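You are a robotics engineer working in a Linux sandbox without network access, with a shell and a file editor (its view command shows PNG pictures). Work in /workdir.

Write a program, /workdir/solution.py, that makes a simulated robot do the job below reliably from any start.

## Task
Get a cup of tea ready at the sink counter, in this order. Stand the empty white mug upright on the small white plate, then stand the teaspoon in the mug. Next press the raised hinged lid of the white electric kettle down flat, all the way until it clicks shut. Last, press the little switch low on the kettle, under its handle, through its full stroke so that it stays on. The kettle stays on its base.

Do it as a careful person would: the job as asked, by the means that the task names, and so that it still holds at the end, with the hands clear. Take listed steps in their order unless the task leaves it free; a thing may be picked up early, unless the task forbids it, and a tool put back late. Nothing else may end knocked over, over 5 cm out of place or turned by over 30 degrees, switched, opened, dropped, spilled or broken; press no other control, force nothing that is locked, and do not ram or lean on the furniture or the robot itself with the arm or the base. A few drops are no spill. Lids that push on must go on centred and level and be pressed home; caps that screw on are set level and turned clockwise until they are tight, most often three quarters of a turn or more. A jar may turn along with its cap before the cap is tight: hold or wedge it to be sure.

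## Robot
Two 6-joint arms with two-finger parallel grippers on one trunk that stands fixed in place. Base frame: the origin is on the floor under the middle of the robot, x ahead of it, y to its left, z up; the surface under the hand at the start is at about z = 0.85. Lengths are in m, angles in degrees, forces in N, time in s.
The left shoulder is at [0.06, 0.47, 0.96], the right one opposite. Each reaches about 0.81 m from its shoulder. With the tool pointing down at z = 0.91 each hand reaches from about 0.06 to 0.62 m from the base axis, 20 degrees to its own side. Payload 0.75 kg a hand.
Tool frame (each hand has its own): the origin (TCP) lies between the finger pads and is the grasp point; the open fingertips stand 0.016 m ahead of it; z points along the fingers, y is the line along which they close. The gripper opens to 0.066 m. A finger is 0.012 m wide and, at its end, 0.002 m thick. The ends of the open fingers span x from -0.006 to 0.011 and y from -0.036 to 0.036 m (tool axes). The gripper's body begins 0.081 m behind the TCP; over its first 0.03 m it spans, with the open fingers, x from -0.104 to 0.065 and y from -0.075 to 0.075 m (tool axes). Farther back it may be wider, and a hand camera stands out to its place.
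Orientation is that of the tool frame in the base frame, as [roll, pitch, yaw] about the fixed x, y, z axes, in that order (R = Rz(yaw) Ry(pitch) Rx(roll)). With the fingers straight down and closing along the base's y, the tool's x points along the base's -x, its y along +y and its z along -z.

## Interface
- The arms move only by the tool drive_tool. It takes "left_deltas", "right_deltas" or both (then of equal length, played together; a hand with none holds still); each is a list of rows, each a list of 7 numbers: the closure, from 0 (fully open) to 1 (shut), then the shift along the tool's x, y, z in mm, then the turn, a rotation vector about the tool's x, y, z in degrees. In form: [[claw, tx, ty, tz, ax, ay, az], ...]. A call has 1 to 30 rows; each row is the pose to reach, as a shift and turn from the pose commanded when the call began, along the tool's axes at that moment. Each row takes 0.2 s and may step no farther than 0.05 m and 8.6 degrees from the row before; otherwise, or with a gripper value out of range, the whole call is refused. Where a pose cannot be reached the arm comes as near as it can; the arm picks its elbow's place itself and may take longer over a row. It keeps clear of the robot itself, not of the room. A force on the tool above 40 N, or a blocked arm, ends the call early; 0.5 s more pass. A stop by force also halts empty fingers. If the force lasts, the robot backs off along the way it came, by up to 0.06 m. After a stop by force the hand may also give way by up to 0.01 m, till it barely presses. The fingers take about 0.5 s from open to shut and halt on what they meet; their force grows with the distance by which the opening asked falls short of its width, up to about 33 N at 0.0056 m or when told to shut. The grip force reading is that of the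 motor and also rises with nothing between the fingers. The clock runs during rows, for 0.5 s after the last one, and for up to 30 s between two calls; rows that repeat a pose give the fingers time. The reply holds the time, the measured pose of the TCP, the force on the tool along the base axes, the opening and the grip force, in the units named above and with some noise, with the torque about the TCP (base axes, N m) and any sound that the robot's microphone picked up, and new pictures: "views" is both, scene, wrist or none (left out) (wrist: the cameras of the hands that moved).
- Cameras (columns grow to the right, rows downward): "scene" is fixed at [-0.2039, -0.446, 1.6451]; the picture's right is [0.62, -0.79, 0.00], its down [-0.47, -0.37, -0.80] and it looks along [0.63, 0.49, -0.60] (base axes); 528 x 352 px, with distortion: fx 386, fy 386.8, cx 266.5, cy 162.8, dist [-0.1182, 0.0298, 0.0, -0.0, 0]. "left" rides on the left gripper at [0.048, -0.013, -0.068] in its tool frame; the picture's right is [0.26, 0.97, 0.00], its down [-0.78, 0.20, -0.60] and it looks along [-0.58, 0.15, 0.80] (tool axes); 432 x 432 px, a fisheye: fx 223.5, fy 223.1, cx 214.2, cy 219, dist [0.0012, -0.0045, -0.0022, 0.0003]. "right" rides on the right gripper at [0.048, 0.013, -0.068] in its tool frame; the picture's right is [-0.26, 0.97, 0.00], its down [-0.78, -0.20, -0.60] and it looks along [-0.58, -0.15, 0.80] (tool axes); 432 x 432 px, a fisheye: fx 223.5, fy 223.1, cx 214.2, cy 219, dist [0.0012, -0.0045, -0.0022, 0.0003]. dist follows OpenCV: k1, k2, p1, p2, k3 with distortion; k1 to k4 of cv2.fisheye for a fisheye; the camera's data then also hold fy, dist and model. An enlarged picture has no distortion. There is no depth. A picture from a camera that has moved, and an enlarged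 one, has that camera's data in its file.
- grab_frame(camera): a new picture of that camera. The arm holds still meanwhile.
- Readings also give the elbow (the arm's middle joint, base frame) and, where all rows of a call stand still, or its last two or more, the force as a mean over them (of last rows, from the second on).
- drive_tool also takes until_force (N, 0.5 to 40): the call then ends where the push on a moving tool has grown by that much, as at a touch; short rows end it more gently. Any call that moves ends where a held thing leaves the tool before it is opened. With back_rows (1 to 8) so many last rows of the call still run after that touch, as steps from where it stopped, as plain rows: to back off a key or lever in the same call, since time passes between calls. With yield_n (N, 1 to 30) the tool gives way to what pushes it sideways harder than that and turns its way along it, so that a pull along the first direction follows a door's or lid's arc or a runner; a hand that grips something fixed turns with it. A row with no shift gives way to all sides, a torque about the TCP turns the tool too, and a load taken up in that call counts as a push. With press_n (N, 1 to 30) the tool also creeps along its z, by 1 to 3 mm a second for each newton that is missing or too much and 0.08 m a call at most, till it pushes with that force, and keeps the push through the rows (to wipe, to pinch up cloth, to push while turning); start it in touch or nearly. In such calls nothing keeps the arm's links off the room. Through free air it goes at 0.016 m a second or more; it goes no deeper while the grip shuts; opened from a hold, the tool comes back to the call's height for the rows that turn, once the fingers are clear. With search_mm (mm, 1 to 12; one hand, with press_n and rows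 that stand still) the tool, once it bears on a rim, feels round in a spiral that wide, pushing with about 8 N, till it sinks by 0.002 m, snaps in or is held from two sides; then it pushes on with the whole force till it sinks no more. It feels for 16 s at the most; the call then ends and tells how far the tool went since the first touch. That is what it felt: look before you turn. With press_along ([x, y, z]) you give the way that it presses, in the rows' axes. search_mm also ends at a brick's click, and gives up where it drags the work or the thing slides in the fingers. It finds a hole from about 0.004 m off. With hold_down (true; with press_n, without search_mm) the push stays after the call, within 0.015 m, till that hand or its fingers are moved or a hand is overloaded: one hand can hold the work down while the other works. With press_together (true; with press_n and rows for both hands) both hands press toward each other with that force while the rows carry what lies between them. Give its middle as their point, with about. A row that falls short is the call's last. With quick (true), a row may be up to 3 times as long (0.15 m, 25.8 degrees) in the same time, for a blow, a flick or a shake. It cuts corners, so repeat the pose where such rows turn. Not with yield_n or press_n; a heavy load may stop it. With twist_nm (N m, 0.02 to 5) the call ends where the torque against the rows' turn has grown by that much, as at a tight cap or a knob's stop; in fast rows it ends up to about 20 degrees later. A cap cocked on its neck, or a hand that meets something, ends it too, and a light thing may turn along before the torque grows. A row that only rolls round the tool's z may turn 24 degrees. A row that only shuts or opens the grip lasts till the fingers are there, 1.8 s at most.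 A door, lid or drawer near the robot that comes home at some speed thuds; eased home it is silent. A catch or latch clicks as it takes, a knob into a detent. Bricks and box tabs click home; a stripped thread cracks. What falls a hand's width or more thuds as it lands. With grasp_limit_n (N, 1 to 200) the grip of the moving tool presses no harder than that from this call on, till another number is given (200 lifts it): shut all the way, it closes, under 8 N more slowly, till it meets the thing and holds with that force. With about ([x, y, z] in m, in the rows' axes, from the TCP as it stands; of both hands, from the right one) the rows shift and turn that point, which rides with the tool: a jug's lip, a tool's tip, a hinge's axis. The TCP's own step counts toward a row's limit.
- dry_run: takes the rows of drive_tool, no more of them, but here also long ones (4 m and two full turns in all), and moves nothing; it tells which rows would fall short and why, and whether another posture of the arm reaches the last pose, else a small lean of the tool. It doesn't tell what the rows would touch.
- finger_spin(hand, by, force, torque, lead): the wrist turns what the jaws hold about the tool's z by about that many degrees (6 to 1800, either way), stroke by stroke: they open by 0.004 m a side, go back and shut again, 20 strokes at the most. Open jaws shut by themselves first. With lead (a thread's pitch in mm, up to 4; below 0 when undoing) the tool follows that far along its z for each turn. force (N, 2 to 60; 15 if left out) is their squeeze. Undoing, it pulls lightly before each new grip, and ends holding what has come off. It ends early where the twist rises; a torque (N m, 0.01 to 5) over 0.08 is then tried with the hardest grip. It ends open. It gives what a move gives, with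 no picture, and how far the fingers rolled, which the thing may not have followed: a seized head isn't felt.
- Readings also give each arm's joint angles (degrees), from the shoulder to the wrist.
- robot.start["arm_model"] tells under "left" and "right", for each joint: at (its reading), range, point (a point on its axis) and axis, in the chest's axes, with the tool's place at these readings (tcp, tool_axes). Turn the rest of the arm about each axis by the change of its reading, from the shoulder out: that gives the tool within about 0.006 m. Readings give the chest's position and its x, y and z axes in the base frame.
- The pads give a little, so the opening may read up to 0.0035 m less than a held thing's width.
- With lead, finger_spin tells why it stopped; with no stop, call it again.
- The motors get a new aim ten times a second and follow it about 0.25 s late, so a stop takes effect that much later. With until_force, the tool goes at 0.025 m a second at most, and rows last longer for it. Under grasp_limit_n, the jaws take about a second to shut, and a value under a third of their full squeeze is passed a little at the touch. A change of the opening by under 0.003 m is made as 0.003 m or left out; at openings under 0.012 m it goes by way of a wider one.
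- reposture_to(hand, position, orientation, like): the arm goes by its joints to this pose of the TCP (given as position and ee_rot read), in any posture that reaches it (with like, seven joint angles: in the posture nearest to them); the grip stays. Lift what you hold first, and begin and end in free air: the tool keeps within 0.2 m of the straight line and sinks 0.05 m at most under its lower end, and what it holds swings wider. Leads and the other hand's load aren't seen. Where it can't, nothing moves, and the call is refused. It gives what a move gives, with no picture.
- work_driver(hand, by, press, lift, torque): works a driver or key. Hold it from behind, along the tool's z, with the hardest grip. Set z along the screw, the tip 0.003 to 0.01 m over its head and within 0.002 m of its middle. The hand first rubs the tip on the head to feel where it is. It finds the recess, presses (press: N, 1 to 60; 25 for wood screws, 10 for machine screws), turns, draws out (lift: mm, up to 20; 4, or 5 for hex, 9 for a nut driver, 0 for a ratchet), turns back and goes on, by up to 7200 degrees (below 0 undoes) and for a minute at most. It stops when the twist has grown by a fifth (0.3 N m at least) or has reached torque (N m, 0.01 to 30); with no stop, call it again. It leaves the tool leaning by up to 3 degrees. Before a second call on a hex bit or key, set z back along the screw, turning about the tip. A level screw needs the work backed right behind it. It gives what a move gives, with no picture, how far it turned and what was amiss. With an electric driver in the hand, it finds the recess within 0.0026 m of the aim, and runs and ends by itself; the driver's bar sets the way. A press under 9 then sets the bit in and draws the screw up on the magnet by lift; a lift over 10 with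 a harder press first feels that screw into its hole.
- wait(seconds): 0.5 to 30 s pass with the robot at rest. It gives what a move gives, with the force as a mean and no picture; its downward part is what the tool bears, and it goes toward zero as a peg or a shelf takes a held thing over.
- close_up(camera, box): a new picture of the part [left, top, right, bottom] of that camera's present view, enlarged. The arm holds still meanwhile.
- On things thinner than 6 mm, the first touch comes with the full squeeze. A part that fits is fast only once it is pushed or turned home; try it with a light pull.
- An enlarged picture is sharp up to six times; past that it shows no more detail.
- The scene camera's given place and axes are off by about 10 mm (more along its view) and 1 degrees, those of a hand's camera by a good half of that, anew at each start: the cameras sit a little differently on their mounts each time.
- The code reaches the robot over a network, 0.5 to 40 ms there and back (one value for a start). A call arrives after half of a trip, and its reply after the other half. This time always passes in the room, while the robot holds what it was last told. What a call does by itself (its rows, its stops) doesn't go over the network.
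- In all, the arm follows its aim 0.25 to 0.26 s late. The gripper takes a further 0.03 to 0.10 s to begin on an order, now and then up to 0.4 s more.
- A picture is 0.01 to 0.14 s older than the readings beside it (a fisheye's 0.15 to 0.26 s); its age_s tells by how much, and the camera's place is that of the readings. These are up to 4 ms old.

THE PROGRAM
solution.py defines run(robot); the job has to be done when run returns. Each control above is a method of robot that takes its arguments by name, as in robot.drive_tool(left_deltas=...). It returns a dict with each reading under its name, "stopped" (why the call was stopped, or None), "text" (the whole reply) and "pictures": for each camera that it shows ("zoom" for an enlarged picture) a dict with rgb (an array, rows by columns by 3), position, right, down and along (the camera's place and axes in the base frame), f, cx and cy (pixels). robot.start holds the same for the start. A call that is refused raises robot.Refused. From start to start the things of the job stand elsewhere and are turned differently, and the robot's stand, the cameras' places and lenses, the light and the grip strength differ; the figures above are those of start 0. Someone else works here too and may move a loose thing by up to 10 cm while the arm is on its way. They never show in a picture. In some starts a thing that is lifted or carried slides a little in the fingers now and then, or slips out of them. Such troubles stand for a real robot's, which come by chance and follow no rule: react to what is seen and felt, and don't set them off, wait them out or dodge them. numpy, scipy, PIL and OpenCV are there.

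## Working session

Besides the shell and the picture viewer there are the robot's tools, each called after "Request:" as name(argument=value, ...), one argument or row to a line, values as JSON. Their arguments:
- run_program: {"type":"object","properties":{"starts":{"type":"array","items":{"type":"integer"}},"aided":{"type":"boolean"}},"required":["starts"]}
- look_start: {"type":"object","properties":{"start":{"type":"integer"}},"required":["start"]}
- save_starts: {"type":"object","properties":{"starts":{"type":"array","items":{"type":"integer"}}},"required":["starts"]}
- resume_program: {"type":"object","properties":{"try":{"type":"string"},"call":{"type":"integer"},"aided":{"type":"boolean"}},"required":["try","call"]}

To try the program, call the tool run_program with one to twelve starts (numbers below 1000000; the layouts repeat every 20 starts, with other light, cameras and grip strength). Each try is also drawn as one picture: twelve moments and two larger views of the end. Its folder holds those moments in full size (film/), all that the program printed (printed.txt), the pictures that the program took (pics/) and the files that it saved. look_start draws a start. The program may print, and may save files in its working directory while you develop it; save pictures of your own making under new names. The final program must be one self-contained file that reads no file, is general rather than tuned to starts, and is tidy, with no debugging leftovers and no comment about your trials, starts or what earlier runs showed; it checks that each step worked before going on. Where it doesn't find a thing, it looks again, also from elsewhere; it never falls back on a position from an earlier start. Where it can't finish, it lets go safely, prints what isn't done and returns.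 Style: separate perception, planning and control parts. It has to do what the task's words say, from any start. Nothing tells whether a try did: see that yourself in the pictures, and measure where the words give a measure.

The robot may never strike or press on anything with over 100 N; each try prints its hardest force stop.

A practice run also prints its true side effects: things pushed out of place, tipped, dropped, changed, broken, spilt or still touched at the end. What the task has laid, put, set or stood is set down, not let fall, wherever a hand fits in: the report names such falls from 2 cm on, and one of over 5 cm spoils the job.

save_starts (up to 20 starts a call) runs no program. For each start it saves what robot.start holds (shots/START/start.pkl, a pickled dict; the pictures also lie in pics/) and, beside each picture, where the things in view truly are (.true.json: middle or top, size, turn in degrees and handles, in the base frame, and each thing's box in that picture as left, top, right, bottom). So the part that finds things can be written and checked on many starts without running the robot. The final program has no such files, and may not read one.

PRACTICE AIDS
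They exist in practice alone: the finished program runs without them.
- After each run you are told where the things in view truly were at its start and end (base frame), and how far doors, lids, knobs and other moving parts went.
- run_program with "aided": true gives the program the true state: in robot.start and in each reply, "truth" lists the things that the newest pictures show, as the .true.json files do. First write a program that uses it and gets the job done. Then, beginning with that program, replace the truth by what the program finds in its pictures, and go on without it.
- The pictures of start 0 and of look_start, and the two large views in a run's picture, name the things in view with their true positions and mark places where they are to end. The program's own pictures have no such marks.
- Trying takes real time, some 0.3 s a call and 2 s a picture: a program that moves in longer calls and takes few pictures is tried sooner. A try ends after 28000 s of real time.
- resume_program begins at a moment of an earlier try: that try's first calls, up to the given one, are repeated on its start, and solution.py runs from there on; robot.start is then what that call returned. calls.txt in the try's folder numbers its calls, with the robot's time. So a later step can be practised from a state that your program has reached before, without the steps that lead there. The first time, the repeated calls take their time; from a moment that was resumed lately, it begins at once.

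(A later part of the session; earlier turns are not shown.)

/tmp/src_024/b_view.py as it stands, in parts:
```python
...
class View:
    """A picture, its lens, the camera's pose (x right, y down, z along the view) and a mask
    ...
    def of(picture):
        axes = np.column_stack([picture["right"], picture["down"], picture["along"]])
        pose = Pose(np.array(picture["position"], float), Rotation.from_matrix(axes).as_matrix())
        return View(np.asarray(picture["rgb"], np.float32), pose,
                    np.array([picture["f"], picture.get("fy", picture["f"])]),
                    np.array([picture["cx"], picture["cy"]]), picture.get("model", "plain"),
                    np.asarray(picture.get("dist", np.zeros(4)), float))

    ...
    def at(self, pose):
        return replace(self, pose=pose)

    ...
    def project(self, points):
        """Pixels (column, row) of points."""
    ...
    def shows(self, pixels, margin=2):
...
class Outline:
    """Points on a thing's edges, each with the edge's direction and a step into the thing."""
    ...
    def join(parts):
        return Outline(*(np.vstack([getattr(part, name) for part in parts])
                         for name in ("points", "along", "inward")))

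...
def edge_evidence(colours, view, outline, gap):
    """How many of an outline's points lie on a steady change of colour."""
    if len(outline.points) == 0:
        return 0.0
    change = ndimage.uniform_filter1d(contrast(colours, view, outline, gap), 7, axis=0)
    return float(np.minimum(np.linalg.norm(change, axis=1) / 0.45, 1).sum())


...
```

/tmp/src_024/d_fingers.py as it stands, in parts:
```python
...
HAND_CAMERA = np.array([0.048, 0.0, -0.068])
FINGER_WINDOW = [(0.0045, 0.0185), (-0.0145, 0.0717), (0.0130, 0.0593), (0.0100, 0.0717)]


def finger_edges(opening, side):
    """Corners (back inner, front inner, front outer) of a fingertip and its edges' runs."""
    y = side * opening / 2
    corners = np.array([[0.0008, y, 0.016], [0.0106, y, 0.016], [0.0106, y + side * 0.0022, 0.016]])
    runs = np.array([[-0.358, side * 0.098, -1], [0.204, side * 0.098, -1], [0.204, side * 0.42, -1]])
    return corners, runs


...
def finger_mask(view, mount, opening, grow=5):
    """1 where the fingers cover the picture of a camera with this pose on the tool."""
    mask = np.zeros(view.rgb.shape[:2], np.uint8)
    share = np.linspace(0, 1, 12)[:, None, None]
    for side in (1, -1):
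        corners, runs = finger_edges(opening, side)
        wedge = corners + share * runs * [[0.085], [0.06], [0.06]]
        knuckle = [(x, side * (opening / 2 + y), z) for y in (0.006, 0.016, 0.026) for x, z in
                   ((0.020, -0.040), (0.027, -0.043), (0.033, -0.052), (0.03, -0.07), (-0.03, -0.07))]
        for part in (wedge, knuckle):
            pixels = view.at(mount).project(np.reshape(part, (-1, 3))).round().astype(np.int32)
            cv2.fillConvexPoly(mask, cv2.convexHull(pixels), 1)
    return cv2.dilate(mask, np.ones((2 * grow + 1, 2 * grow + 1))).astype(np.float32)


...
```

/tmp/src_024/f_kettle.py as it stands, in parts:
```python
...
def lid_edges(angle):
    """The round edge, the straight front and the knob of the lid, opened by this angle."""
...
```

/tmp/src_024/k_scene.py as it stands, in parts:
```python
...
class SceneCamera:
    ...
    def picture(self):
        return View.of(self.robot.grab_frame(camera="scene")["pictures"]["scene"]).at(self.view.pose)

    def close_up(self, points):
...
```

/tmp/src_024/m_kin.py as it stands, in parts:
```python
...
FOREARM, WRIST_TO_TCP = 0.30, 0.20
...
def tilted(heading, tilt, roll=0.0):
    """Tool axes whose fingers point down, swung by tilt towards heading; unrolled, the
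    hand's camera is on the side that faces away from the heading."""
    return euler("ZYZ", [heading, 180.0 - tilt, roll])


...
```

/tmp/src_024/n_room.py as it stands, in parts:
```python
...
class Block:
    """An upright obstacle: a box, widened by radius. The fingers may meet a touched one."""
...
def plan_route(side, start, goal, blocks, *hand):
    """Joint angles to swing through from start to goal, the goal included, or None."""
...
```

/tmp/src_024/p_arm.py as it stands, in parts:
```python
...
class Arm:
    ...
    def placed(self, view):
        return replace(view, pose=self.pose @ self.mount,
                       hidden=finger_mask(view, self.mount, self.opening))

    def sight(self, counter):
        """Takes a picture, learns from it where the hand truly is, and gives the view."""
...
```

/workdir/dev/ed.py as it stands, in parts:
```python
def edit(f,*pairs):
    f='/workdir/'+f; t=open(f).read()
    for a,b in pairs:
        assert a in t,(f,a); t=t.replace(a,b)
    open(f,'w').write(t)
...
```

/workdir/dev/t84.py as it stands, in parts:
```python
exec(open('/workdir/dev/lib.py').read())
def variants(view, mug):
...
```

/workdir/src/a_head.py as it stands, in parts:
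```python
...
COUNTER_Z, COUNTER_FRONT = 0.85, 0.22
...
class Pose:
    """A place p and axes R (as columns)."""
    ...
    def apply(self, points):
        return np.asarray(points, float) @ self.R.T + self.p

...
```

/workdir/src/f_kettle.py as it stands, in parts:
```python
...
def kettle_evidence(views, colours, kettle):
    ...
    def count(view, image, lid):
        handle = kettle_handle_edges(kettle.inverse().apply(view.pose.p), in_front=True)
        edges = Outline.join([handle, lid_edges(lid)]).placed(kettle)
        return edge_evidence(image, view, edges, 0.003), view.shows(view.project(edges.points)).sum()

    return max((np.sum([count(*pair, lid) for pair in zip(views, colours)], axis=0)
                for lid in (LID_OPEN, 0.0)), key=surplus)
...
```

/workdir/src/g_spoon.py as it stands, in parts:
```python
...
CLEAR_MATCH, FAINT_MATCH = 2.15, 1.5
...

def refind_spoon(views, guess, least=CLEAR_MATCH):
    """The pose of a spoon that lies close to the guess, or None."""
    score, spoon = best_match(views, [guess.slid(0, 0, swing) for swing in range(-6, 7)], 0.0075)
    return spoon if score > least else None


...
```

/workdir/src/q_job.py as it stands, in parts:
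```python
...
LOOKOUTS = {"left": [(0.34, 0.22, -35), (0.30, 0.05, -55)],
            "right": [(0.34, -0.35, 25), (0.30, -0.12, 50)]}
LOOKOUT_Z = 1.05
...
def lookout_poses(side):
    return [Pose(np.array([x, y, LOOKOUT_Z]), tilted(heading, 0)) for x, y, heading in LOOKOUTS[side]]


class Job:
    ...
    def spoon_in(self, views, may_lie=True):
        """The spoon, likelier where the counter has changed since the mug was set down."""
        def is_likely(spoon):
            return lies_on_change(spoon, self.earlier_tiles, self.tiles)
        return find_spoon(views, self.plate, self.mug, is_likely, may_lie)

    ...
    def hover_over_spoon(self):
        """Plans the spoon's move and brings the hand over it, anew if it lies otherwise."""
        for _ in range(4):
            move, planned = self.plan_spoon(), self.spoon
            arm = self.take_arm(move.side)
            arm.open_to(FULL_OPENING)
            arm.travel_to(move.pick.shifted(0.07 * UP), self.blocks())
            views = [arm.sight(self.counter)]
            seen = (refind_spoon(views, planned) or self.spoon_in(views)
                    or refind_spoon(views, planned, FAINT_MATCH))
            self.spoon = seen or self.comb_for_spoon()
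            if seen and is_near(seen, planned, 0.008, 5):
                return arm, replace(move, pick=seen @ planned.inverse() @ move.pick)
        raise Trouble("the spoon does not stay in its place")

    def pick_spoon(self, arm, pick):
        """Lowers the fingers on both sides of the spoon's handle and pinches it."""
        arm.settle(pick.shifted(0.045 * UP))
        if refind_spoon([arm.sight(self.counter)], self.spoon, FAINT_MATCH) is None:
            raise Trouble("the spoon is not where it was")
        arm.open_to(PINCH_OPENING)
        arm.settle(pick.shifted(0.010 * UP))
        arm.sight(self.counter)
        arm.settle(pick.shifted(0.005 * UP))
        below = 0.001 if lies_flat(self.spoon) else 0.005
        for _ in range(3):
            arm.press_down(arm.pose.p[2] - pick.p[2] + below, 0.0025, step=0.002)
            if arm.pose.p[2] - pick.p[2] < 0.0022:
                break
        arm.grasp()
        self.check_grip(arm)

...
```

```bash
cd /workdir && cat src/m_kin.py src/n_room.py src/o_plans.py
```

```text
# ======================================================================================
# Planning: the arm's kinematics
# ======================================================================================

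SHOULDER = {"left": np.array([0.06, 0.47, 0.96]), "right": np.array([0.06, -0.47, 0.96])}
UPPER_ARM = np.array([0.06, 0.0, 0.30])
FOREARM, WRIST_TO_TCP = 0.30, 0.20
JOINT_LOW = np.array([-170.0, -100.0, 28.0, -168.0, 15.0, -170.0])
JOINT_HIGH = np.array([170.0, 66.0, 170.0, 168.0, 122.0, 170.0])
HOME = np.array([0.0, -19.0, 90.0, 0.0, 108.0, 0.0])
OUTWARD = {"left": 1, "right": -1}


def euler(order, angles):
    return Rotation.from_euler(order, angles, degrees=True).as_matrix()


def arm_frames(side, q):
    """The elbow, the wrist and the tool's pose at joint angles q."""
    elbow = SHOULDER[side] + euler("ZY", q[:2]) @ UPPER_ARM
    forearm = euler("ZY", [q[0], q[1] + q[2]])
    wrist = elbow + FOREARM * forearm[:, 2]
    axes = forearm @ euler("ZYZ", q[3:])
    return elbow, wrist, Pose(wrist + WRIST_TO_TCP * axes[:, 2], axes)


def tool_pose(side, q):
    return arm_frames(side, q)[2]


def joints_for(side, pose):
    """Joint angles for a pose of the tool; the elbow is straight if that is too far."""
    wrist = pose.p - WRIST_TO_TCP * pose.R[:, 2] - SHOULDER[side]
    upper = np.linalg.norm(UPPER_ARM)
    crank = np.arctan2(UPPER_ARM[0], UPPER_ARM[2])
    bend = np.arccos(np.clip((wrist @ wrist - upper**2 - FOREARM**2) / (2 * upper * FOREARM), -1, 1))
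    lean = (np.arctan2(np.hypot(wrist[0], wrist[1]), wrist[2])
            - np.arctan2(FOREARM * np.sin(bend), upper + FOREARM * np.cos(bend)))
    q = [heading_of(wrist), np.degrees(lean - crank), np.degrees(bend + crank)]
    m = euler("ZY", [q[0], q[1] + q[2]]).T @ pose.R
    return np.r_[q, np.degrees([np.arctan2(m[1, 2], m[0, 2]), np.arccos(np.clip(m[2, 2], -1, 1)),
                                np.arctan2(m[2, 1], -m[2, 0])])]


def joint_room(q):
    """Degrees left to the nearest limit of a joint."""
    return float(np.minimum(q - JOINT_LOW, JOINT_HIGH - q).min())


def tilted(heading, tilt, roll=0.0):
    """Tool axes whose fingers point down, swung by tilt towards heading; unrolled, the
    hand's camera is on the side that faces away from the heading."""
    return euler("ZYZ", [heading, 180.0 - tilt, roll])


def tip_pose(tip, axes):
    """The tool's pose that has the middle of the fingertips at tip."""
    return Pose(tip - axes @ FINGERTIP, axes)


# ======================================================================================
# Planning: keeping clear of things
# ======================================================================================


@dataclass(frozen=True)
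class Block:
    """An upright obstacle: a box, widened by radius. The fingers may meet a touched one."""
    middle: tuple
    top: float
    radius: float = 0.0
    half: tuple = (0.0, 0.0)
    bottom: float = 0.0
    touched: bool = False

    def distance(self, points):
        off = np.abs(points[:, :2] - np.asarray(self.middle)[:2]) - self.half
        beside = (np.linalg.norm(np.maximum(off, 0), axis=1) + np.minimum(off.max(axis=1), 0)
                  - self.radius)
        above = np.maximum(points[:, 2] - self.top, self.bottom - points[:, 2])
        return (np.hypot(np.maximum(beside, 0), np.maximum(above, 0))
                + np.minimum(np.maximum(beside, above), 0))


COUNTER = Block((0.6, 0.0), COUNTER_Z, half=(0.38, 2.0), touched=True)
WALL = Block((1.195, 0.0), 3.0, half=(0.5, 2.0))
WINDOW_FRAME = Block((1.155, 0.0), 3.0, half=(0.5, 2.0), bottom=1.12)
TAP = Block((0.7, 0.5), 1.22, half=(0.2, 0.12), bottom=0.98)

HAND_BALLS = np.array([[0, -0.055, -0.098, 0.028], [0, 0, -0.098, 0.030], [0, 0.055, -0.098, 0.028],
                       [0.048, 0, -0.082, 0.024], [-0.085, 0, -0.108, 0.034],
                       [-0.045, 0, -0.135, 0.026], [0, 0, -0.145, 0.040], [0, 0, -0.195, 0.045]])
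FINGER_BALLS = np.array([[0.0057, 0.001, 0.011, 0.005], [0.004, 0.006, -0.008, 0.011],
                         [0.002, 0.014, -0.034, 0.019], [0.0, 0.016, -0.060, 0.026]])


def room_blocks(jug_flank):
    """The room, with the jug and all to the right of it as one block."""
    flank = -0.48 if jug_flank is None else jug_flank + 0.015
    return [COUNTER, WALL, WINDOW_FRAME, TAP, Block((0.65, flank - 1.0), 1.01, half=(0.32, 1.0))]


def kettle_blocks(kettle, lid=LID_OPEN, touched=False):
    blocks = [Block(kettle.p, COUNTER_Z + 0.12, KETTLE_BASE_RADIUS - 0.004),
              Block(kettle.p, COUNTER_Z + 0.22, 0.070),
              Block(kettle.apply([0.105, 0, 0]), COUNTER_Z + 0.205, 0.026),
              Block(kettle.apply([-0.075, 0, 0]), COUNTER_Z + 0.225, 0.016, bottom=COUNTER_Z + 0.17),
              Block(kettle.apply([-0.012, 0, 0]), COUNTER_Z + 0.243, 0.014)]
    if lid > 15:
        blocks.append(Block(kettle.apply([0.05, 0, 0]), COUNTER_Z + 0.312, 0.052,
                            bottom=COUNTER_Z + 0.21))
    return [replace(block, touched=touched) for block in blocks]


def mug_blocks(mug, touched=False):
    top = mug.rim[2]
    if mug.handle is None:
        handle = Block(mug.rim, top - 0.006, 0.078, touched=touched)
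    else:
        handle = Block(mug.rim + 0.06 * level(mug.handle), top - 0.006, 0.018, touched=touched)
    return [Block(mug.rim, top, MUG_RADIUS + 0.002, touched=touched), handle]


def standing_spoon_block(mug):
    return Block(mug.rim, mug.rim[2] + 0.045, MUG_RADIUS + 0.022)


def plate_block(plate, touched=False):
    return Block(plate, plate[2] + PLATE_HEIGHT, PLATE_RADIUS, touched=touched)


def spoon_balls(spoon):
    return np.column_stack([spoon.apply([[x, 0, 0.003] for x in (-0.05, -0.015, 0.02, 0.046)]),
                            [0.016, 0.016, 0.016, 0.018]])


def spoon_blocks(spoon):
    return [Block(ball[:2], ball[2] + 0.012, ball[3]) for ball in spoon_balls(spoon)]


def clearance(side, q, blocks, opening=0.035, load=()):
    """The least gap between the blocks and the arm at joint angles q, with a load of balls."""
    elbow, wrist, tool = arm_frames(side, q)
    fingers = FINGER_BALLS + [0, opening / 2, 0, 0]
    balls = np.vstack([fingers, fingers * [1, -1, 1, 1], HAND_BALLS, *load])
    middles = np.vstack([tool.apply(balls[:, :3]), np.linspace(wrist, elbow, 7)[1:]])
    radii = np.r_[balls[:, 3], np.full(6, 0.04)]
    return min((block.distance(middles) - radii)[2 * len(fingers) * block.touched:].min()
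               for block in blocks)


def merit(side, pose, blocks):
    """How well the arm can take this pose: under 0 it cannot, 1 is with ease."""
    q = joints_for(side, pose)
    room = joint_room(q) / 15
    if room < 0:
        return room
    return min(room, (clearance(side, q, blocks) - 0.004) / 0.025, 1.0)


def path_merit(side, poses, blocks):
    """The merit of a path's worst pose; under 0 if the arm would have to flip on it."""
    steps = np.abs(np.diff([joints_for(side, pose) for pose in poses], axis=0))
    return -1.0 if steps.max() > 45 else min(merit(side, pose, blocks) for pose in poses)


def route_clearance(side, route, blocks, *hand):
    return min(clearance(side, q, blocks, *hand) for a, b in zip(route, route[1:])
               for q in np.linspace(a, b, max(14, int(np.abs(b - a).max() / 8))))


def plan_route(side, start, goal, blocks, *hand):
    """Joint angles to swing through from start to goal, the goal included, or None."""
    def lifted(q, shift):
        pose = tool_pose(side, q)
        back = unit((SHOULDER[side] - pose.p) * [1, 1, 0])
        moved = joints_for(side, pose.shifted(shift[0] * back + shift[1] * UP))
        return moved if np.abs(moved - q).max() < 90 and joint_room(moved) > -5 else q

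    def gap(route):
        return route_clearance(side, [start] + route, blocks, *hand)

    wanted = min(0.03, 0.9 * clearance(side, start, blocks, *hand),
                 0.9 * clearance(side, goal, blocks, *hand))
    routes = [[goal]]
    for shift in ((0.04, 0.03), (0.05, 0.09), (0.12, 0.06), (0.12, 0.15)):
        first, last = lifted(start, shift), lifted(goal, shift)
        routes += [[last, goal], [first, goal], [first, last, goal]]
    routes.append([first, np.r_[first[0], HOME[1:]], np.r_[last[0], HOME[1:]], last, goal])
    for route in routes:
        if gap(route) >= wanted - 0.001:
            return route
    best = max(routes, key=gap)
    return best if gap(best) > min(0.008, wanted - 0.005) else None


# ======================================================================================
# Planning: the moves
# ======================================================================================

PINCH_OPENING, PINCH_DEPTH = 0.034, 0.020
CARRY_HEIGHT = 0.034
SPOON_GRIP = 0.103


def bearing(side, place):
    """The heading from a shoulder to a place."""
    return heading_of(place - SHOULDER[side])


def pinch(tilt, flank, roll):
    """The tool's pose on the mug's wall, from the middle of its rim, heading along x."""
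    ahead = 0.5 * PINCH_DEPTH * np.tan(np.radians(tilt)) + 0.002
    return tip_pose(np.array([ahead, flank * (MUG_RADIUS - 0.003), -PINCH_DEPTH]),
                    tilted(0, tilt, roll))


def holding(grip, mug, heading, above=0.0):
    """The tool's pose that holds the mug, or is this far up its axis from there."""
    return mug.frame(MUG_RIM.height + above, heading) @ grip


def carried_over(place):
    """The place of the mug's foot while it is carried over a place."""
    return np.r_[place[:2], COUNTER_Z + CARRY_HEIGHT]


def at_carry_height(pose, held):
    """The tool's pose, raised or lowered so that the mug's lowest point is at carry height.

    held is the pose of the mug's rim in the tool."""
    lowest = (pose @ held).apply(Outline.circle(MUG_RADIUS, -MUG_RIM.height).points)[:, 2].min()
    return pose.shifted((COUNTER_Z + CARRY_HEIGHT - lowest) * UP)


def upright_over(axes, held, foot):
    """The tool's pose, near these axes, that holds the mug upright with its foot at foot."""
    off = np.cross(axes @ held.R[:, 2], UP)
    axes = turn(np.degrees(off)) @ axes
    return Pose(foot - axes @ held.apply(-MUG_RIM.height * UP), axes)


def pinch_is_free(grip, heading, mug):
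    """Whether the outer finger stays clear of the mug's handle."""
    if mug.handle is None:
        return True
    finger = heading_of(grip.apply([0, 0, -0.01])) + heading
    return abs(wrap(mug.handle - finger)) > 55


def plan_carry(side, grip, start, end, blocks):
    """The merit and the poses of a way to carry the mug from one (place, heading) to another."""
    (a, first), (b, last) = start, end
    best = (-np.inf, None)
    for detour in (0.0, 0.04, 0.08, 0.13):
        share = np.linspace(0, 1, 13)[:, None]
        feet = [carried_over(place)
                for place in a + share * (b - a) + np.sin(np.pi * share) * [-detour, 0, 0]]
        poses = [holding(grip, Mug(foot), first + s * wrap(last - first))
                 for foot, s in zip(feet, share[:, 0])]
        gaps = [min(block.distance(foot + [0.008 * UP, MUG_HEIGHT * UP]).min() for block in blocks
                    if block.top > COUNTER_Z + 0.05) - 0.078 for foot in feet]
        room = 1 + (min(gaps) - min(gaps[0], gaps[-1], 0.025)) / 0.02
        value = min(path_merit(side, poses, blocks), room) - 2 * detour
        best = max(best, (value, poses), key=lambda option: option[0])
    return best


@dataclass(frozen=True)
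class MugMove:
    side: str
    grip: Pose
    pick_heading: float
    place_heading: float
    target: np.ndarray
    merit: float


def hold_options(side, grip, mug, blocks):
    """(merit, heading) of the ways to hold the mug where it stands, the best first."""
    options = []
    for swing in range(-70, 71, 10):
        heading = bearing(side, mug.foot) + swing
        pose = holding(grip, mug, heading)
        value = min(merit(side, pose.shifted(lift * UP), blocks) for lift in (0.0, 0.07))
        options.append((value - abs(swing) / 400, heading))
    return sorted((option for option in options if option[0] > 0), reverse=True)


def plan_mug_move(side, mug, target, blocks):
    """The best way for this arm to move the mug so that it stands at target, or None."""
    candidates = []
    for tilt, flank, roll in product((10, 18, 24, 30, 36), (1, -1), (180, 0)):
        grip = pinch(tilt, flank, roll)
        places = hold_options(side, grip, Mug(target), blocks)
        picks = hold_options(side, grip, mug, blocks) if places else []
        picks = [option for option in picks if pinch_is_free(grip, option[1], mug)]
        cost = abs(tilt - 15) / 45 + 0.3 * (roll == 0)
        candidates += [(min(a, b) - cost, cost, grip, first, last)
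                       for (a, first), (b, last) in product(picks[:4], places[:4])]
    best = None
    for value, cost, grip, first, last in sorted(candidates, key=lambda c: -c[0])[:40]:
        if best is not None and best.merit >= value - 0.1:
            break
        carry, _ = plan_carry(side, grip, (mug.foot, first), (target, last), blocks)
        if carry > 0 and (best is None or min(value, carry - cost) > best.merit):
            best = MugMove(side, grip, first, last, target, min(value, carry - cost))
    return best


def free_spots(blocks, radius):
    """Places on the counter where a thing this wide has room."""
    places = Grid((0.36, -0.325), (0.56, 0.20), 0.025).points().reshape(-1, 3)
    gap = np.min([block.distance(places + 0.005 * UP) for block in blocks if block is not COUNTER],
                 axis=0)
    return places[gap > radius]


def plan_mug_onto_plate(mug, plate, blocks):
    """The move onto the plate or, if that is awkward, to a spot that both arms reach well."""
    moves = [plan_mug_move(side, mug, plate + PLATE_FLOOR * UP, blocks) for side in SHOULDER]
    best = max(filter(None, moves), key=lambda move: move.merit, default=None)
    if best is not None and best.merit > 0.5:
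        return best
    side = min(SHOULDER, key=lambda name: level_distance(SHOULDER[name], mug.foot))
    spots = free_spots(blocks, 0.075)
    farther = np.max([level_distance(spots, shoulder) for shoulder in SHOULDER.values()], axis=0)
    for spot in spots[np.argsort(farther)[:6]]:
        if level_distance(spot, mug.foot) < 0.05:
            break
        move = plan_mug_move(side, mug, spot, blocks)
        if move is not None and (best is None or move.merit > best.merit + 0.15):
            return move
    return best


def spoon_in_hand(pick):
    """The spoon's pose in the tool once it is pinched at this pose, in line with the fingers."""
    heading = heading_of(np.cross(pick.R[:, 1], UP))
    middle = pick.apply(FINGERTIP) + (SPOON_GRIP - SPOON_LENGTH / 2) * level(heading)
    return pick.inverse() @ Pose(middle, turn(heading * UP))


def spoon_path(axes, held, mug):
    """Poses that lower the held spoon from over the mug until its bowl meets the floor."""
    end = axes @ held.apply([SPOON_LENGTH / 2, 0, 0.004])
    lean = -axes @ held.R[:, 0] * [1, 1, 0]
    places = [mug.rim + 0.022 * UP + 0.005 * lean, mug.rim - 0.015 * UP - 0.010 * lean,
              mug.foot + MUG_FLOOR * UP - 0.045 * lean]
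    return [Pose(place - end, axes) for place in places]


def spoon_lookout(axes, mug):
    """A pose from which the hand with the spoon sees the mug, on its way to these axes."""
    heading = heading_of(axes[:, 2])
    return Pose(mug.rim + 0.05 * UP - 0.07 * level(heading), tilted(heading, 30, 180))


def plan_spoon_axes(side, held, mug, blocks, roll):
    """(merit, axes) of the best way to stand the held spoon in the mug, or None.

    roll is the angle of the arm's last joint at the outset."""
    upright = angle_between(held.R[:, 0], UP)
    options = []
    for swing, lean in product(range(-70, 71, 10), (22, 28)):
        axes = tilted(bearing(side, mug.foot) + swing, max(upright - lean, 0), 180)
        path = spoon_path(axes, held, mug)
        value = min(path_merit(side, path, blocks), merit(side, spoon_lookout(axes, mug), blocks))
        if value > 0:
            winding = abs(joints_for(side, path[0])[5] - roll)
            options.append((min(value, 0.8) - abs(abs(swing) - 40) / 300 - winding / 1500
                            - (lean - 22) / 60, axes))
    return max(options, key=lambda option: option[0], default=None)


def plan_look_from(place, blocks):
    """The arm and the pose that have a hand's camera look down from this place, or None."""
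    options = []
    for side, swing, tilt in product(SHOULDER, range(-40, 41, 20), (0, 15, 30)):
        axes = tilted(bearing(side, place) + swing, tilt, 180)
        pose = Pose(place - axes @ HAND_CAMERA, axes)
        value = merit(side, pose, blocks)
        if value > 0:
            options.append((value - abs(swing) / 400 - abs(tilt - 15) / 100, side, pose))
    return max(options, key=lambda option: option[0])[1:] if options else None


@dataclass(frozen=True)
class SpoonMove:
    """A pinch of the spoon, and the tool's pose that lays it aside if it is not to go on."""
    side: str
    pick: Pose
    aside: Pose = None


def spoon_picks(spoon, grips, swings, pitches, blocks):
    """(side, pose) of the ways to pinch the spoon this far from its tip, the best first.

    The shutting fingers swing the spoon into line if they stand askew to it. They reach
    past a spoon that slopes."""
    picks, past = [], 0.006 * abs(spoon.R[2, 0])
    for side, grip, swing, pitch in product(SHOULDER, grips, swings, pitches):
        pose = spoon @ tip_pose([SPOON_LENGTH / 2 - grip, 0, -past], tilted(swing, pitch))
        value = min(merit(side, pose.shifted(lift * UP), blocks) for lift in (0.0, 0.07))
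        if value > 0:
            skew = abs(wrap(2 * swing)) / 2
            picks.append((min(value, 0.8) - skew / 70 - abs(pitch) / 40, side, pose))
    return [pick[1:] for pick in sorted(picks, key=lambda pick: -pick[0])]


def can_swing_into_line(pick, blocks):
    """Whether the spoon's bowl has room where this pinch swings it to."""
    bowl = (pick @ spoon_in_hand(pick)).apply([SPOON_BOWL])
    return all(block.distance(bowl)[0] > 0.012 for block in blocks if block is not COUNTER)


def plan_spoon_into_mug(spoon, mug, blocks, blocks_at_mug):
    """The best pinch near the handle's end from which the spoon can go on into the mug, or None."""
    picks = spoon_picks(spoon, [SPOON_GRIP], range(-40, 41, 8), (0, 8, 16, 24, -8, -16), blocks)
    for side, pick in [option for option in picks if can_swing_into_line(option[1], blocks)][:30]:
        if plan_spoon_axes(side, spoon_in_hand(pick), mug, blocks_at_mug, 0.0):
            return SpoonMove(side, pick)
    return None


def plan_spoon_aside(spoon, blocks):
    """The best pinch anywhere on the handle that lays the spoon on a free spot, or None."""
    spots = free_spots(blocks, 0.085)
    spots = spots[np.argsort(level_distance(spots, spoon.p))[:12]]
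    picks = spoon_picks(spoon, (0.07, 0.085, 0.055, 0.10, 0.115), (0, -15, 15, 180, 165, 195),
                        (0, 15, -15, 30, -30, 45, -45), blocks)
    for side, pick in picks[:40]:
        def winding(pose):
            return np.abs(joints_for(side, pose) - joints_for(side, pick)).max()

        poses = [Pose(spot, turn((heading_of(spoon.R[:, 0]) + swing) * UP)) @ spoon.inverse() @ pick
                 for spot, swing in product(spots, (0, 40, -40))]
        poses = [pose for pose in poses if winding(pose) < 100 and merit(side, pose, blocks) > 0.2]
        if poses:
            return SpoonMove(side, pick, min(poses, key=winding))
    return None


@dataclass(frozen=True)
class Push:
    """A push with the shut fingers from one flank of the kettle."""
    side: str
    flank: int
    heading: float
    tilt: float


def lid_push_pose(push, kettle, angle, above=0.0):
    tip = lid_frame(kettle, angle).apply([-0.077, push.flank * 0.027, 0.007 + above])
    return tip_pose(tip, tilted(push.heading, push.tilt + angle / 8))


def switch_push_pose(push, kettle, above, back=0.0):
    """The pose with the fingers' lower corner this far above the switch, drawn back by back."""
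    tip = kettle.apply([0.112, push.flank * 0.004, 0.0465 + above])
    return tip_pose(tip + back * (0.6 * UP - level(push.heading)), tilted(push.heading, push.tilt))


def plan_push(kettle, poses_of, tilts, blocks):
    """The best push whose poses, given by poses_of, an arm can take, or None."""
    options = []
    for side, flank, slant, tilt in product(SHOULDER, (1, -1), (25, 35, 45, 55, 65, 75), tilts):
        push = Push(side, flank, heading_of(-kettle.R[:, 0]) + flank * slant, tilt)
        value = path_merit(side, poses_of(push), blocks)
        if value > 0:
            options.append((value - abs(slant - 48) / 100 - abs(tilt - tilts[0]) / 60, push))
    return max(options, key=lambda option: option[0])[1] if options else None


def plan_lid_push(kettle, blocks):
    def poses_of(push):
        return [lid_push_pose(push, kettle, LID_OPEN, 0.04)] + [
            lid_push_pose(push, kettle, angle) for angle in (80, 60, 40, 20, -5)]
    return plan_push(kettle, poses_of, (48, 56, 40), blocks)


def plan_switch_push(kettle, blocks):
    def poses_of(push):
        return [switch_push_pose(push, kettle, *where)
                for where in ((0.006, 0.08), (0.006, 0.0), (-0.012, 0.0))]
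    return plan_push(kettle, poses_of, (52, 60), blocks)
```

```bash
cd /workdir && cat src/p_arm.py
```

```text
# ======================================================================================
# Control: one arm
# ======================================================================================

DEAD_BAND = np.array([0.17, 0.22, 0.45, 0.20, 0.25, 0.20])
DEAD_BAND_PER_REACH = np.array([0.0, 2.1, 0.0, 0.0, 0.0, 0.0])
SAG_PER_REACH = np.array([0.0, 4.1, 0.0, 0.0, 0.0, 0.0])
ROWS_PER_CALL = 14
PRESS_STEP = 0.003
PARKING_WAY = np.array([[92.0, -15, 87, 0, 108, 0], [93.0, 29, 60, 0, 82, 0]])


class Trouble(Exception):
    """A step did not work out."""


class Arm:
    """Moves a hand to true poses, allowing for its joints' offsets and friction."""

    def __init__(self, robot, side):
        self.robot, self.side = robot, side
        self.offset = np.zeros(6)
        self.lead = np.zeros(6)
        self.claw = 0.0
        self.sounds, self.trail, self.load = [], None, ()
        self.reply = robot.start
        self.given_mount = self.read_pose.inverse() @ View.of(robot.start["pictures"][side]).pose
        self.mount = self.given_mount

    @property
    def read_pose(self):
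        return Pose(np.array(self.reply[f"{self.side}_position"], float),
                    euler("xyz", self.reply[f"{self.side}_ee_rot"]))

    @property
    def joints(self):
        """The joint angles as read."""
        return joints_for(self.side, self.read_pose)

    @property
    def pose(self):
        return self.pose_at(self.joints)

    @property
    def opening(self):
        return float(self.reply[f"{self.side}_gripper_width"])

    @property
    def is_holding(self):
        return self.trail is not None and self.opening > 0.002

    @property
    def is_home(self):
        return np.abs(self.joints + self.offset - HOME).max() < 8

    @property
    def is_parked(self):
        return self.joints[0] * OUTWARD[self.side] > PARKING_WAY[0, 0] - 20

    def pose_at(self, joints):
        return tool_pose(self.side, joints + self.offset)

    def joints_at(self, pose):
        return wrap(joints_for(self.side, pose) - self.offset)

    def is_truly_at(self, pose):
        self.offset = wrap(joints_for(self.side, pose) - self.joints)

    def _send(self, rows, **options):
        try:
            self.reply = self.robot.drive_tool(**{f"{self.side}_deltas": rows}, views="none",
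                                               **options)
        except self.robot.Refused as refusal:
            raise Trouble(f"the {self.side} arm refused a move") from refusal
        self.sounds.append(str(self.reply.get("heard")))

    def _command(self, joints, lead):
        """The command that brings the joints to these angles in spite of the arm's weight
        and of friction; lead is from -1 to 1, by the way in which each joint is driven."""
        reach = level_distance(arm_frames(self.side, joints)[1], SHOULDER[self.side])
        return joints - SAG_PER_REACH * reach + lead * (DEAD_BAND + DEAD_BAND_PER_REACH * reach)

    def _drive(self, path, hold):
        """One call along joint angles."""
        previous, lead = self.joints, self.lead
        poses = [tool_pose(self.side, self._command(previous, lead))]
        for joints in path:
            moves = np.abs(joints - previous) > 0.04
            lead = np.where(moves, np.sign(joints - previous), lead)
            previous = np.where(moves, joints, previous)
            pose = tool_pose(self.side, self._command(joints, lead))
            if not is_near(poses[-1], pose, 0.045, 8.0):
                poses.append(poses[-1].towards(pose, 0.5))
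            poses.append(pose)
        steps = [poses[0].inverse() @ pose for pose in poses[1:] + poses[-1:] * hold]
        self._send([np.r_[self.claw, 1000 * step.p, turn_of(step.R)].tolist() for step in steps])
        if self.reply["stopped"]:
            self.lead = np.zeros(6)
            raise Trouble(f"the {self.side} arm met something, or lost what it held")
        free, driven = self._command(self.joints, 0.0), self._command(self.joints, 1.0)
        self.lead = np.clip((self._command(path[-1], lead) - free) / (driven - free), -1, 1)

    def follow(self, path):
        """Runs along joint angles, a row each."""
        for first in range(0, len(path), ROWS_PER_CALL):
            part = path[first:first + ROWS_PER_CALL]
            self._drive(part, hold=int(first + len(part) == len(path)))
            if self.trail is not None:
                self.trail.extend(part)

    def swing(self, joints):
        """Moves all joints evenly to these angles."""
        start = self.joints
        poses = [tool_pose(self.side, q) for q in np.linspace(start, joints, 25)]
        steps = np.array([a.step_to(b) for a, b in zip(poses, poses[1:])])
        rows = 24 * max(np.linalg.norm(steps[:, :3], axis=1).max() / 0.028,
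                        np.linalg.norm(steps[:, 3:], axis=1).max() / 5.5,
                        np.abs(joints - start).max() / 24 / 10)
        self.follow(np.linspace(start, joints, int(rows) + 2)[1:])

    def park(self):
        """Swings from home out to the arm's own side."""
        for joints in PARKING_WAY:
            self.swing(np.r_[OUTWARD[self.side] * joints[0], joints[1:]])

    def unpark(self):
        self.swing(np.r_[self.joints[0], PARKING_WAY[0, 1:]])
        self.swing(HOME - self.offset)

    def travel(self, goal, blocks):
        """Swings to true joint angles by a way that keeps clear of the blocks."""
        route = plan_route(self.side, self.joints + self.offset, goal, blocks, self.opening, self.load)
        if route is None:
            raise Trouble(f"the {self.side} arm has no clear way")
        for joints in route:
            self.swing(np.clip(joints - self.offset, JOINT_LOW - 4, JOINT_HIGH + 4))

    def travel_to(self, pose, blocks):
        self.travel(joints_for(self.side, pose), blocks)

    def roll_if_clear(self, roll, blocks):
        """Turns the last joint to this true angle where the hand is, if it has room to."""
        here = self.joints + self.offset
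        route = [here, np.r_[here[:5], roll]]
        if route_clearance(self.side, route, blocks, self.opening, self.load) > 0.015:
            self.swing(route[1] - self.offset)

    def glide(self, poses, stride=0.012):
        """Moves the tool along straight lines through these poses, stride in each row."""
        path = []
        for a, b in zip([self.pose] + poses, poses):
            step = a.step_to(b)
            rows = int(max(np.linalg.norm(step[:3]) / stride, np.linalg.norm(step[3:]) / 4.0)) + 1
            path += [self.joints_at(a.towards(b, k / rows)) for k in range(1, rows + 1)]
        self.follow(path)

    def settle(self, pose, tolerance=0.0015, stride=0.012):
        """Glides to the pose and corrects it until the readings show it reached."""
        for _ in range(6):
            left = self.pose.step_to(pose)
            if np.linalg.norm(left[:3]) < tolerance and np.linalg.norm(left[3:]) < 1.0:
                return
            self.glide([pose], stride)
        if np.linalg.norm(self.pose.p - pose.p) > tolerance + 0.004:
            raise Trouble(f"the {self.side} hand did not get to its place")

    def press_down(self, depth, give, until=lambda: False, step=PRESS_STEP):
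        """Goes straight down in steps, by depth at most, until the arm has given way by give
        or until() holds, then takes the push back. Tells whether one of these ended it."""
        start, behind, ended = self.pose, 0.0, False
        while start.p[2] - self.pose.p[2] < depth and not ended:
            aim = start.shifted((self.pose.p[2] - start.p[2] - step) * UP)
            self.glide([aim])
            short = self.pose.p[2] - aim.p[2]
            behind = behind + short if short > 0.4 * step else max(behind + short, 0) / 2
            ended = until() or behind >= give
        self._send([[self.claw, *(1000 * behind * UP @ self.read_pose.R), 0.0, 0.0, 0.0]])
        return ended

    def heard_click(self):
        return any("click" in sound for sound in self.sounds)

    def hold(self, rows=1):
        self._send([[self.claw] + [0.0] * 6] * rows)

    def open_to(self, opening):
        self.claw = float(np.clip(1 - opening / FULL_OPENING, 0, 1))
        self.trail, self.load = None, ()
        self.hold(4)

    def grasp(self):
        """Shuts the fingers slowly."""
        self.claw = 1.0
        self._send([[1.0] + [0.0] * 6] * 6, grasp_limit_n=100)
        self.trail = [self.joints]

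    def lift_to(self, pose):
        """Lifts what it has grasped; a way back leads to here."""
        self.settle(pose, 0.003, 0.006)
        self.trail = [self.joints]

    def set_down(self):
        """Lowers what it holds until that meets something, and lets go."""
        with suppress(Trouble):
            self.press_down(self.pose.p[2] - COUNTER_Z, 0.002)
        self.open_to(PINCH_OPENING)

    def put_back(self):
        """Takes what it holds back the way it came, as far as it can, and sets it down."""
        way = self.trail[::-1]
        with suppress(Trouble):
            self.swing(way[0])
            self.follow(way)
        self.set_down()

    def back_off(self, distance):
        self.glide([self.pose.shifted(-distance * self.pose.R[:, 2])], 0.008)

    def picture(self):
        """The hand camera's view, placed by the arm's present estimate."""
        self.hold()
        view = View.of(self.robot.grab_frame(camera=self.side)["pictures"][self.side])
        return self.placed(view)

    def placed(self, view):
        return replace(view, pose=self.pose @ self.mount,
                       hidden=finger_mask(view, self.mount, self.opening))

    def sight(self, counter):
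        """Takes a picture, learns from it where the hand truly is, and gives the view."""
        view = self.picture()
        sighting = counter.locate(view)
        if sighting is None:
            return view
        self.is_truly_at(sighting.view.pose @ self.mount.inverse())
        return sighting.view
```

```bash
cd /workdir && cat dev/ed.py && cat dev/drop.py && cat dev/mk.sh && cat dev/trace.py && python dev/lint.py
```

```text
def edit(f,*pairs):
    f='/workdir/'+f; t=open(f).read()
    for a,b in pairs:
        assert a in t,(f,a); t=t.replace(a,b)
    open(f,'w').write(t)
def between(f,a,b,new):
    f='/workdir/'+f; t=open(f).read(); i=t.index(a); j=t.index(b,i+1) if b else len(t); open(f,'w').write(t[:i]+new+t[j:])
# ---- dev only: lets go of things in mid-carry, to practise the recovery
_MODE = 'MODE'
_rng = None
def _truth(name):
    for _, _, r in _REC.log[::-1]:
        for t in r.get('truth') or []:
            if t['name'] == name: return t
def _tell(job):
    for name in ('teaspoon', 'white mug', 'small enamel plate'):
        t = _truth(name); keep('truth', name, t)
        if t and name != ('white mug' if _MODE == 'spoon' else 'teaspoon'): note('TRUTH', name, t['centre'], t.get('yaw'), t.get('tilt'), t.get('foot_top_z'))
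def _spoon_drops(job):
    job.stand_mug_on_plate()
    follow = Arm.follow; state = {}
    def f(a, path):
        if len(a.load) and 'd' in state:
            for k, q in enumerate(path):
                if level_distance(a.pose_at(q).apply(a.load[2][:3]), job.plate) < state['d']:
                    del state['d']; follow(a, path[:k + 1]); a.open_to(0.03); raise Trouble('dev drop')
        follow(a, path)
    Arm.follow = f
    put = Job.put_spoon_in
    def g(s, *a):
        if state.setdefault('n', 0) < 2: state['n'] += 1; state['d'] = _rng.uniform(0.055, 0.13)
        try: put(s, *a)
        finally: state.pop('d', None)
    Job.put_spoon_in = g
    fc = Job.find_crockery
    def h(s, *a): fc(s, *a); keep('tiles', job.plate, job.mug.foot); _tell(job)
    Job.find_crockery = h
    job.stand_spoon_in_mug()
def _mug_drops(job):
    job.stand_mug_on_plate()
    down = Job.set_mug_down
    def drop(s, arm, move, held):
        arm.open_to(0.02); s.mug = Mug(move.target); raise Trouble('dev drop')
    plan = plan_mug_onto_plate
    def anywhere(mug, plate, blocks):
        for _ in range(6):
            target = plate + _rng.uniform(0.035, 0.105) * level(_rng.uniform(40, 150) * _rng.choice([1, 1, -1]))
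            moves = [m for m in (plan_mug_move(side, mug, target, blocks) for side in SHOULDER) if m]
            if moves:
                best = max(moves, key=lambda m: m.merit); note('to', _fmt(best), _fmt(target - plate)); state['m'] = best; return best
    state = {}
    Job.set_mug_down = drop; globals()['plan_mug_onto_plate'] = anywhere
    for k in range(5):
        job.attempt(job.move_mug)
        try: job.find_crockery()
        finally: keep('tiles', job.plate, job.mug.foot); _tell(job)
    Job.set_mug_down = down; globals()['plan_mug_onto_plate'] = plan
    job.stand_mug_on_plate(); _tell(job)
def run(robot):
    global _rng
    _rng = np.random.default_rng(int(1e5 * abs(robot.start['pictures']['scene']['position'][0])))
    job = Job(robot); job.survey()
    try: (_spoon_drops if _MODE == 'spoon' else _mug_drops)(job)
    except Trouble as t: print('ended:', t)
    job.withdraw()
#!/bin/bash
cd /workdir; cat src/*.py "$@" dev/trace.py dev/rec.py > solution.py; python -m py_compile solution.py && python -m pyflakes solution.py 2>/dev/null | head
# ---- dev tracing (not part of the final program)
def _fmt(x):
    if isinstance(x, Pose): return 'P' + str(np.round(1000 * x.p, 1).tolist()) + 'h%.0f' % heading_of(x.R[:, 0]) + 'z' + str(np.round(x.R[:, 2], 2).tolist())
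    if isinstance(x, Mug): return 'Mug%s %s %s' % (np.round(1000 * x.foot, 1).tolist(), x.handle, '' if x.lean == UPRIGHT else np.round(x.lean))
    if isinstance(x, MugMove): return 'Move %s tilt %.0f y%+.0f %s %.0f %.0f m%.2f' % (x.side, angle_between(x.grip.R[:, 2], -UP), np.sign(x.grip.p[1]), 'top' if x.grip.R[0, 0] > 0 else 'und', x.pick_heading, x.place_heading, x.merit)
    if isinstance(x, np.ndarray): return str(np.round(x * (1000 if x.size == 3 else 1), 1).tolist()) if x.size < 7 else 'arr'
    if isinstance(x, (float, np.floating)): return '%.3g' % x
    if isinstance(x, tuple): return '(' + ', '.join(_fmt(y) for y in x) + ')'
    if isinstance(x, (View, Arm, list)): return type(x).__name__
    return str(x)[:90]
def _trace(owner, name, before=False):
    f = getattr(owner, name) if owner else globals()[name]
    def g(*a, **k):
        if before: note('>', name, *[_fmt(x) for x in a[1:] if isinstance(x, (Trouble, str))])
        out = f(*a, **k)
        if not before: note(name, _fmt(out))
        return out
    setattr(owner, name, g) if owner else globals().__setitem__(name, g)
for _n in ('find_kettle', 'refine_kettle', 'find_jug_flank', 'find_mug', 'find_spoon', 'refind_spoon', 'find_leaning_mug', 'rim_is_crossed', 'plan_look_from', 'plan_mug_onto_plate', 'plan_lid_push', 'plan_switch_push', 'lid_angle', 'lamp_is_lit'): _trace(None, _n)
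for _n in ('stand_mug_on_plate', 'stand_spoon_in_mug', 'shut_lid', 'switch_on', 'let_go', 'withdraw'): _trace(Job, _n, True)
def _wrap(owner, name):
    def deco(g):
        f = getattr(owner, name) if owner else globals()[name]
        h = lambda *a, **k: g(f, *a, **k)
        setattr(owner, name, h) if owner else globals().__setitem__(name, h)
    return deco
_SH = []
@_wrap(None, 'fit_rim')
def _(f, *a, **k):
    out = f(*a, **k); _SH.append(round(float(out[1]), 2)); return out
@_wrap(None, 'find_rim')
def _(f, views, rim, *a, **k):
    del _SH[:]; out = f(views, rim, *a, **k); note('  rim', 'plate' if rim is PLATE_RIM else 'mug', _fmt(out) if rim is PLATE_RIM else '', _SH); return out
@_wrap(None, 'refind_rim')
def _(f, view, rim, guess):
    del _SH[:]; out = f(view, rim, guess); note('held', _fmt(out), 'moved', out and np.round(guess.step_to(out) * [1000, 1000, 1000, 1, 1, 1], 1), max(_SH), len(_SH)); return out
@_wrap(None, 'calibrate_mount')
def _(f, views, opening, given):
    out = f(views, opening, given); note('mount', out and np.round(given.step_to(out) * [1000, 1000, 1000, 1, 1, 1], 1)); return out
_N = [0]
@_wrap(CounterMap, 'locate')
def _(f, *a, **k):
    out = f(*a, **k); _N[0] = out and len(out.points); return out
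@_wrap(SceneCamera, 'map_counter')
def _(f, s, *a):
    out = f(s, *a); keep('scene', s.view.pose); note('scene', np.round(s.given_pose.step_to(s.view.pose) * [1000, 1000, 1000, 1, 1, 1], 1)); return out
@_wrap(Arm, 'sight')
def _(f, a, *r, **k):
    before = a.pose; v = f(a, *r, **k); keep('view', a.side, v.pose, a.opening); keep('mount', a.side, a.mount)
    note('  sight', a.side[0], _N[0], np.round(before.step_to(a.pose) * [1000, 1000, 1000, 1, 1, 1]).astype(int), 'tip', np.round(1000 * a.pose.apply(FINGERTIP)).astype(int), 'open %.1f' % (1000 * a.opening)); return v
@_wrap(Arm, 'press_down')
def _(f, a, *r, **k):
    z = []; g = a.glide
    def glide(*x): g(*x); z.append('%.1f/%.0f%s' % (1000 * (a.pose.apply(FINGERTIP)[2] - COUNTER_Z), a.reply[a.side + '_wrist_force'][2], '*' if a.reply.get('heard') else ''))
    z0 = a.pose.apply(FINGERTIP)[2]; a.glide = glide
    try: return f(a, *r, **k)
    finally: del a.glide; note('press %.1f' % (1000 * (z0 - COUNTER_Z)), ' '.join(z))
@_wrap(Arm, '_send')
def _(f, a, rows, **k):
    f(a, rows, **k)
    if a.reply.get('heard') or a.reply['stopped']: note('!!', a.reply.get('heard'), a.reply['stopped'])
@_wrap(None, 'best_match')
def _(f, views, guesses, *a, **k):
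    out = f(views, guesses, *a, **k)
    if len(guesses) < 60: note('    match %.2f' % out[0], np.round(guesses[len(guesses) // 2].step_to(out[1]) * [1000, 1000, 1000, 1, 1, 1]).astype(int))
    return out
@_wrap(Job, 'spoon_in')
def _(f, s, views, **k):
    out = f(s, views, **k)
    if out: keep('spoon', out)
    return out
@_wrap(None, 'rim_is_crossed')
def _(f, view, mug):
    out = f(view, mug); keep('inmug', mug.foot, out); return out
@_wrap(Job, 'plan_spoon')
def _(f, s):
    p = f(s); note('pick', p.side, 'at %.0f' % (62.5 - 1000 * s.spoon.inverse().apply(p.pick.apply(FINGERTIP))[0]), 'skew %.0f' % wrap(heading_of(np.cross(p.pick.R[:, 1], UP)) - heading_of(s.spoon.R[:, 0])), 'pitch %.0f' % angle_between(p.pick.R[:, 2], -UP), np.round(joints_for(p.side, p.pick)), 'aside', _fmt(p.aside)); return p
@_wrap(Arm, '_drive')
def _(f, a, path, hold):
    q0 = a.joints; f(a, path, hold)
    if hold: keep('drive', a.side, q0, np.array(path[-1]), a.joints, len(path))
def print(*a):
    note('PRINT', *a); __import__('builtins').print(*a)
unused []
undefined []
long [508, 536, 865, 1139, 1199, 1270, 1783, 1905] 2379 lines
```

```bash
cd /workdir && cp -r src /tmp/src_026 && cat > /tmp/e1.py <<'EOF'
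import sys; sys.path.insert(0,'/workdir/dev')
from ed import *
edit('src/g_spoon.py',
('''def refind_spoon(views, guess, least=CLEAR_MATCH):''',
'''def is_steep(spoon):
    """Whether the spoon leans too steeply to be made out from above."""
    return abs(spoon.R[2, 0]) > 0.4


def refind_spoon(views, guess, least=CLEAR_MATCH):'''))
edit('src/q_job.py',
('''            views = [arm.sight(self.counter)]
            seen = (refind_spoon(views, planned) or self.spoon_in(views)
''','''            views = [arm.sight(self.counter)]
            if is_steep(planned):
                return arm, move
            seen = (refind_spoon(views, planned) or self.spoon_in(views)
'''),
('''        if refind_spoon([arm.sight(self.counter)], self.spoon, FAINT_MATCH) is None:
''','''        views = [arm.sight(self.counter)]
        if not (is_steep(self.spoon) or refind_spoon(views, self.spoon, FAINT_MATCH)):
'''),
('''    return [Pose(np.array([x, y, LOOKOUT_Z]), tilted(heading, 0)) for x, y, heading in LOOKOUTS[side]]
''','''    return [Pose(np.array([x, y, LOOKOUT_Z]), tilted(heading, 0))
            for x, y, heading in LOOKOUTS[side]]
'''))
edit('src/d_fingers.py',
('''    runs = np.array([[-0.358, side * 0.098, -1], [0.204, side * 0.098, -1], [0.204, side * 0.42, -1]])
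''','''    runs = np.array([[-0.358, 0.098, -1], [0.204, 0.098, -1], [0.204, 0.42, -1]]) * [1, side, 1]
'''),
('''        knuckle = [(x, side * (opening / 2 + y), z) for y in (0.006, 0.016, 0.026) for x, z in
                   ((0.020, -0.040), (0.027, -0.043), (0.033, -0.052), (0.03, -0.07), (-0.03, -0.07))]
''','''        knuckle = [(x, side * (opening / 2 + y), z) for y in (0.006, 0.016, 0.026)
                   for x, z in KNUCKLE]
'''),
('''FINGER_WINDOW = [(0.0045, 0.0185), (-0.0145, 0.0717), (0.0130, 0.0593), (0.0100, 0.0717)]
''','''FINGER_WINDOW = [(0.0045, 0.0185), (-0.0145, 0.0717), (0.0130, 0.0593), (0.0100, 0.0717)]
KNUCKLE = [(0.020, -0.040), (0.027, -0.043), (0.033, -0.052), (0.03, -0.07), (-0.03, -0.07)]
'''))
edit('src/f_kettle.py',
('''        edges = Outline.join([handle, lid_edges(lid)]).placed(kettle)
        return edge_evidence(image, view, edges, 0.003), view.shows(view.project(edges.points)).sum()
''','''        edges = Outline.join([handle, lid_edges(lid)]).placed(kettle)
        in_view = view.shows(view.project(edges.points)).sum()
        return edge_evidence(image, view, edges, 0.003), in_view
'''))
edit('src/k_scene.py',
('''        return View.of(self.robot.grab_frame(camera="scene")["pictures"]["scene"]).at(self.view.pose)
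''','''        reply = self.robot.grab_frame(camera="scene")
        return View.of(reply["pictures"]["scene"]).at(self.view.pose)
'''))
edit('src/m_kin.py',
('''    bend = np.arccos(np.clip((wrist @ wrist - upper**2 - FOREARM**2) / (2 * upper * FOREARM), -1, 1))
''','''    stretch = (wrist @ wrist - upper**2 - FOREARM**2) / (2 * upper * FOREARM)
    bend = np.arccos(np.clip(stretch, -1, 1))
'''))
edit('src/n_room.py',
('''              Block(kettle.apply([-0.075, 0, 0]), COUNTER_Z + 0.225, 0.016, bottom=COUNTER_Z + 0.17),
''','''              Block(kettle.apply([-0.075, 0, 0]), COUNTER_Z + 0.225, 0.016,
                    bottom=COUNTER_Z + 0.17),
'''))
edit('src/p_arm.py',
('''        route = plan_route(self.side, self.joints + self.offset, goal, blocks, self.opening, self.load)
''','''        here = self.joints + self.offset
        route = plan_route(self.side, here, goal, blocks, self.opening, self.load)
'''))
EOF
python /tmp/e1.py && python dev/lint.py && sed "s/'MODE'/'spoon'/" dev/drop.py > /tmp/drop_spoon.py && bash dev/mk.sh /tmp/drop_spoon.py
```

```text
unused []
undefined []
long [] 2394 lines
```

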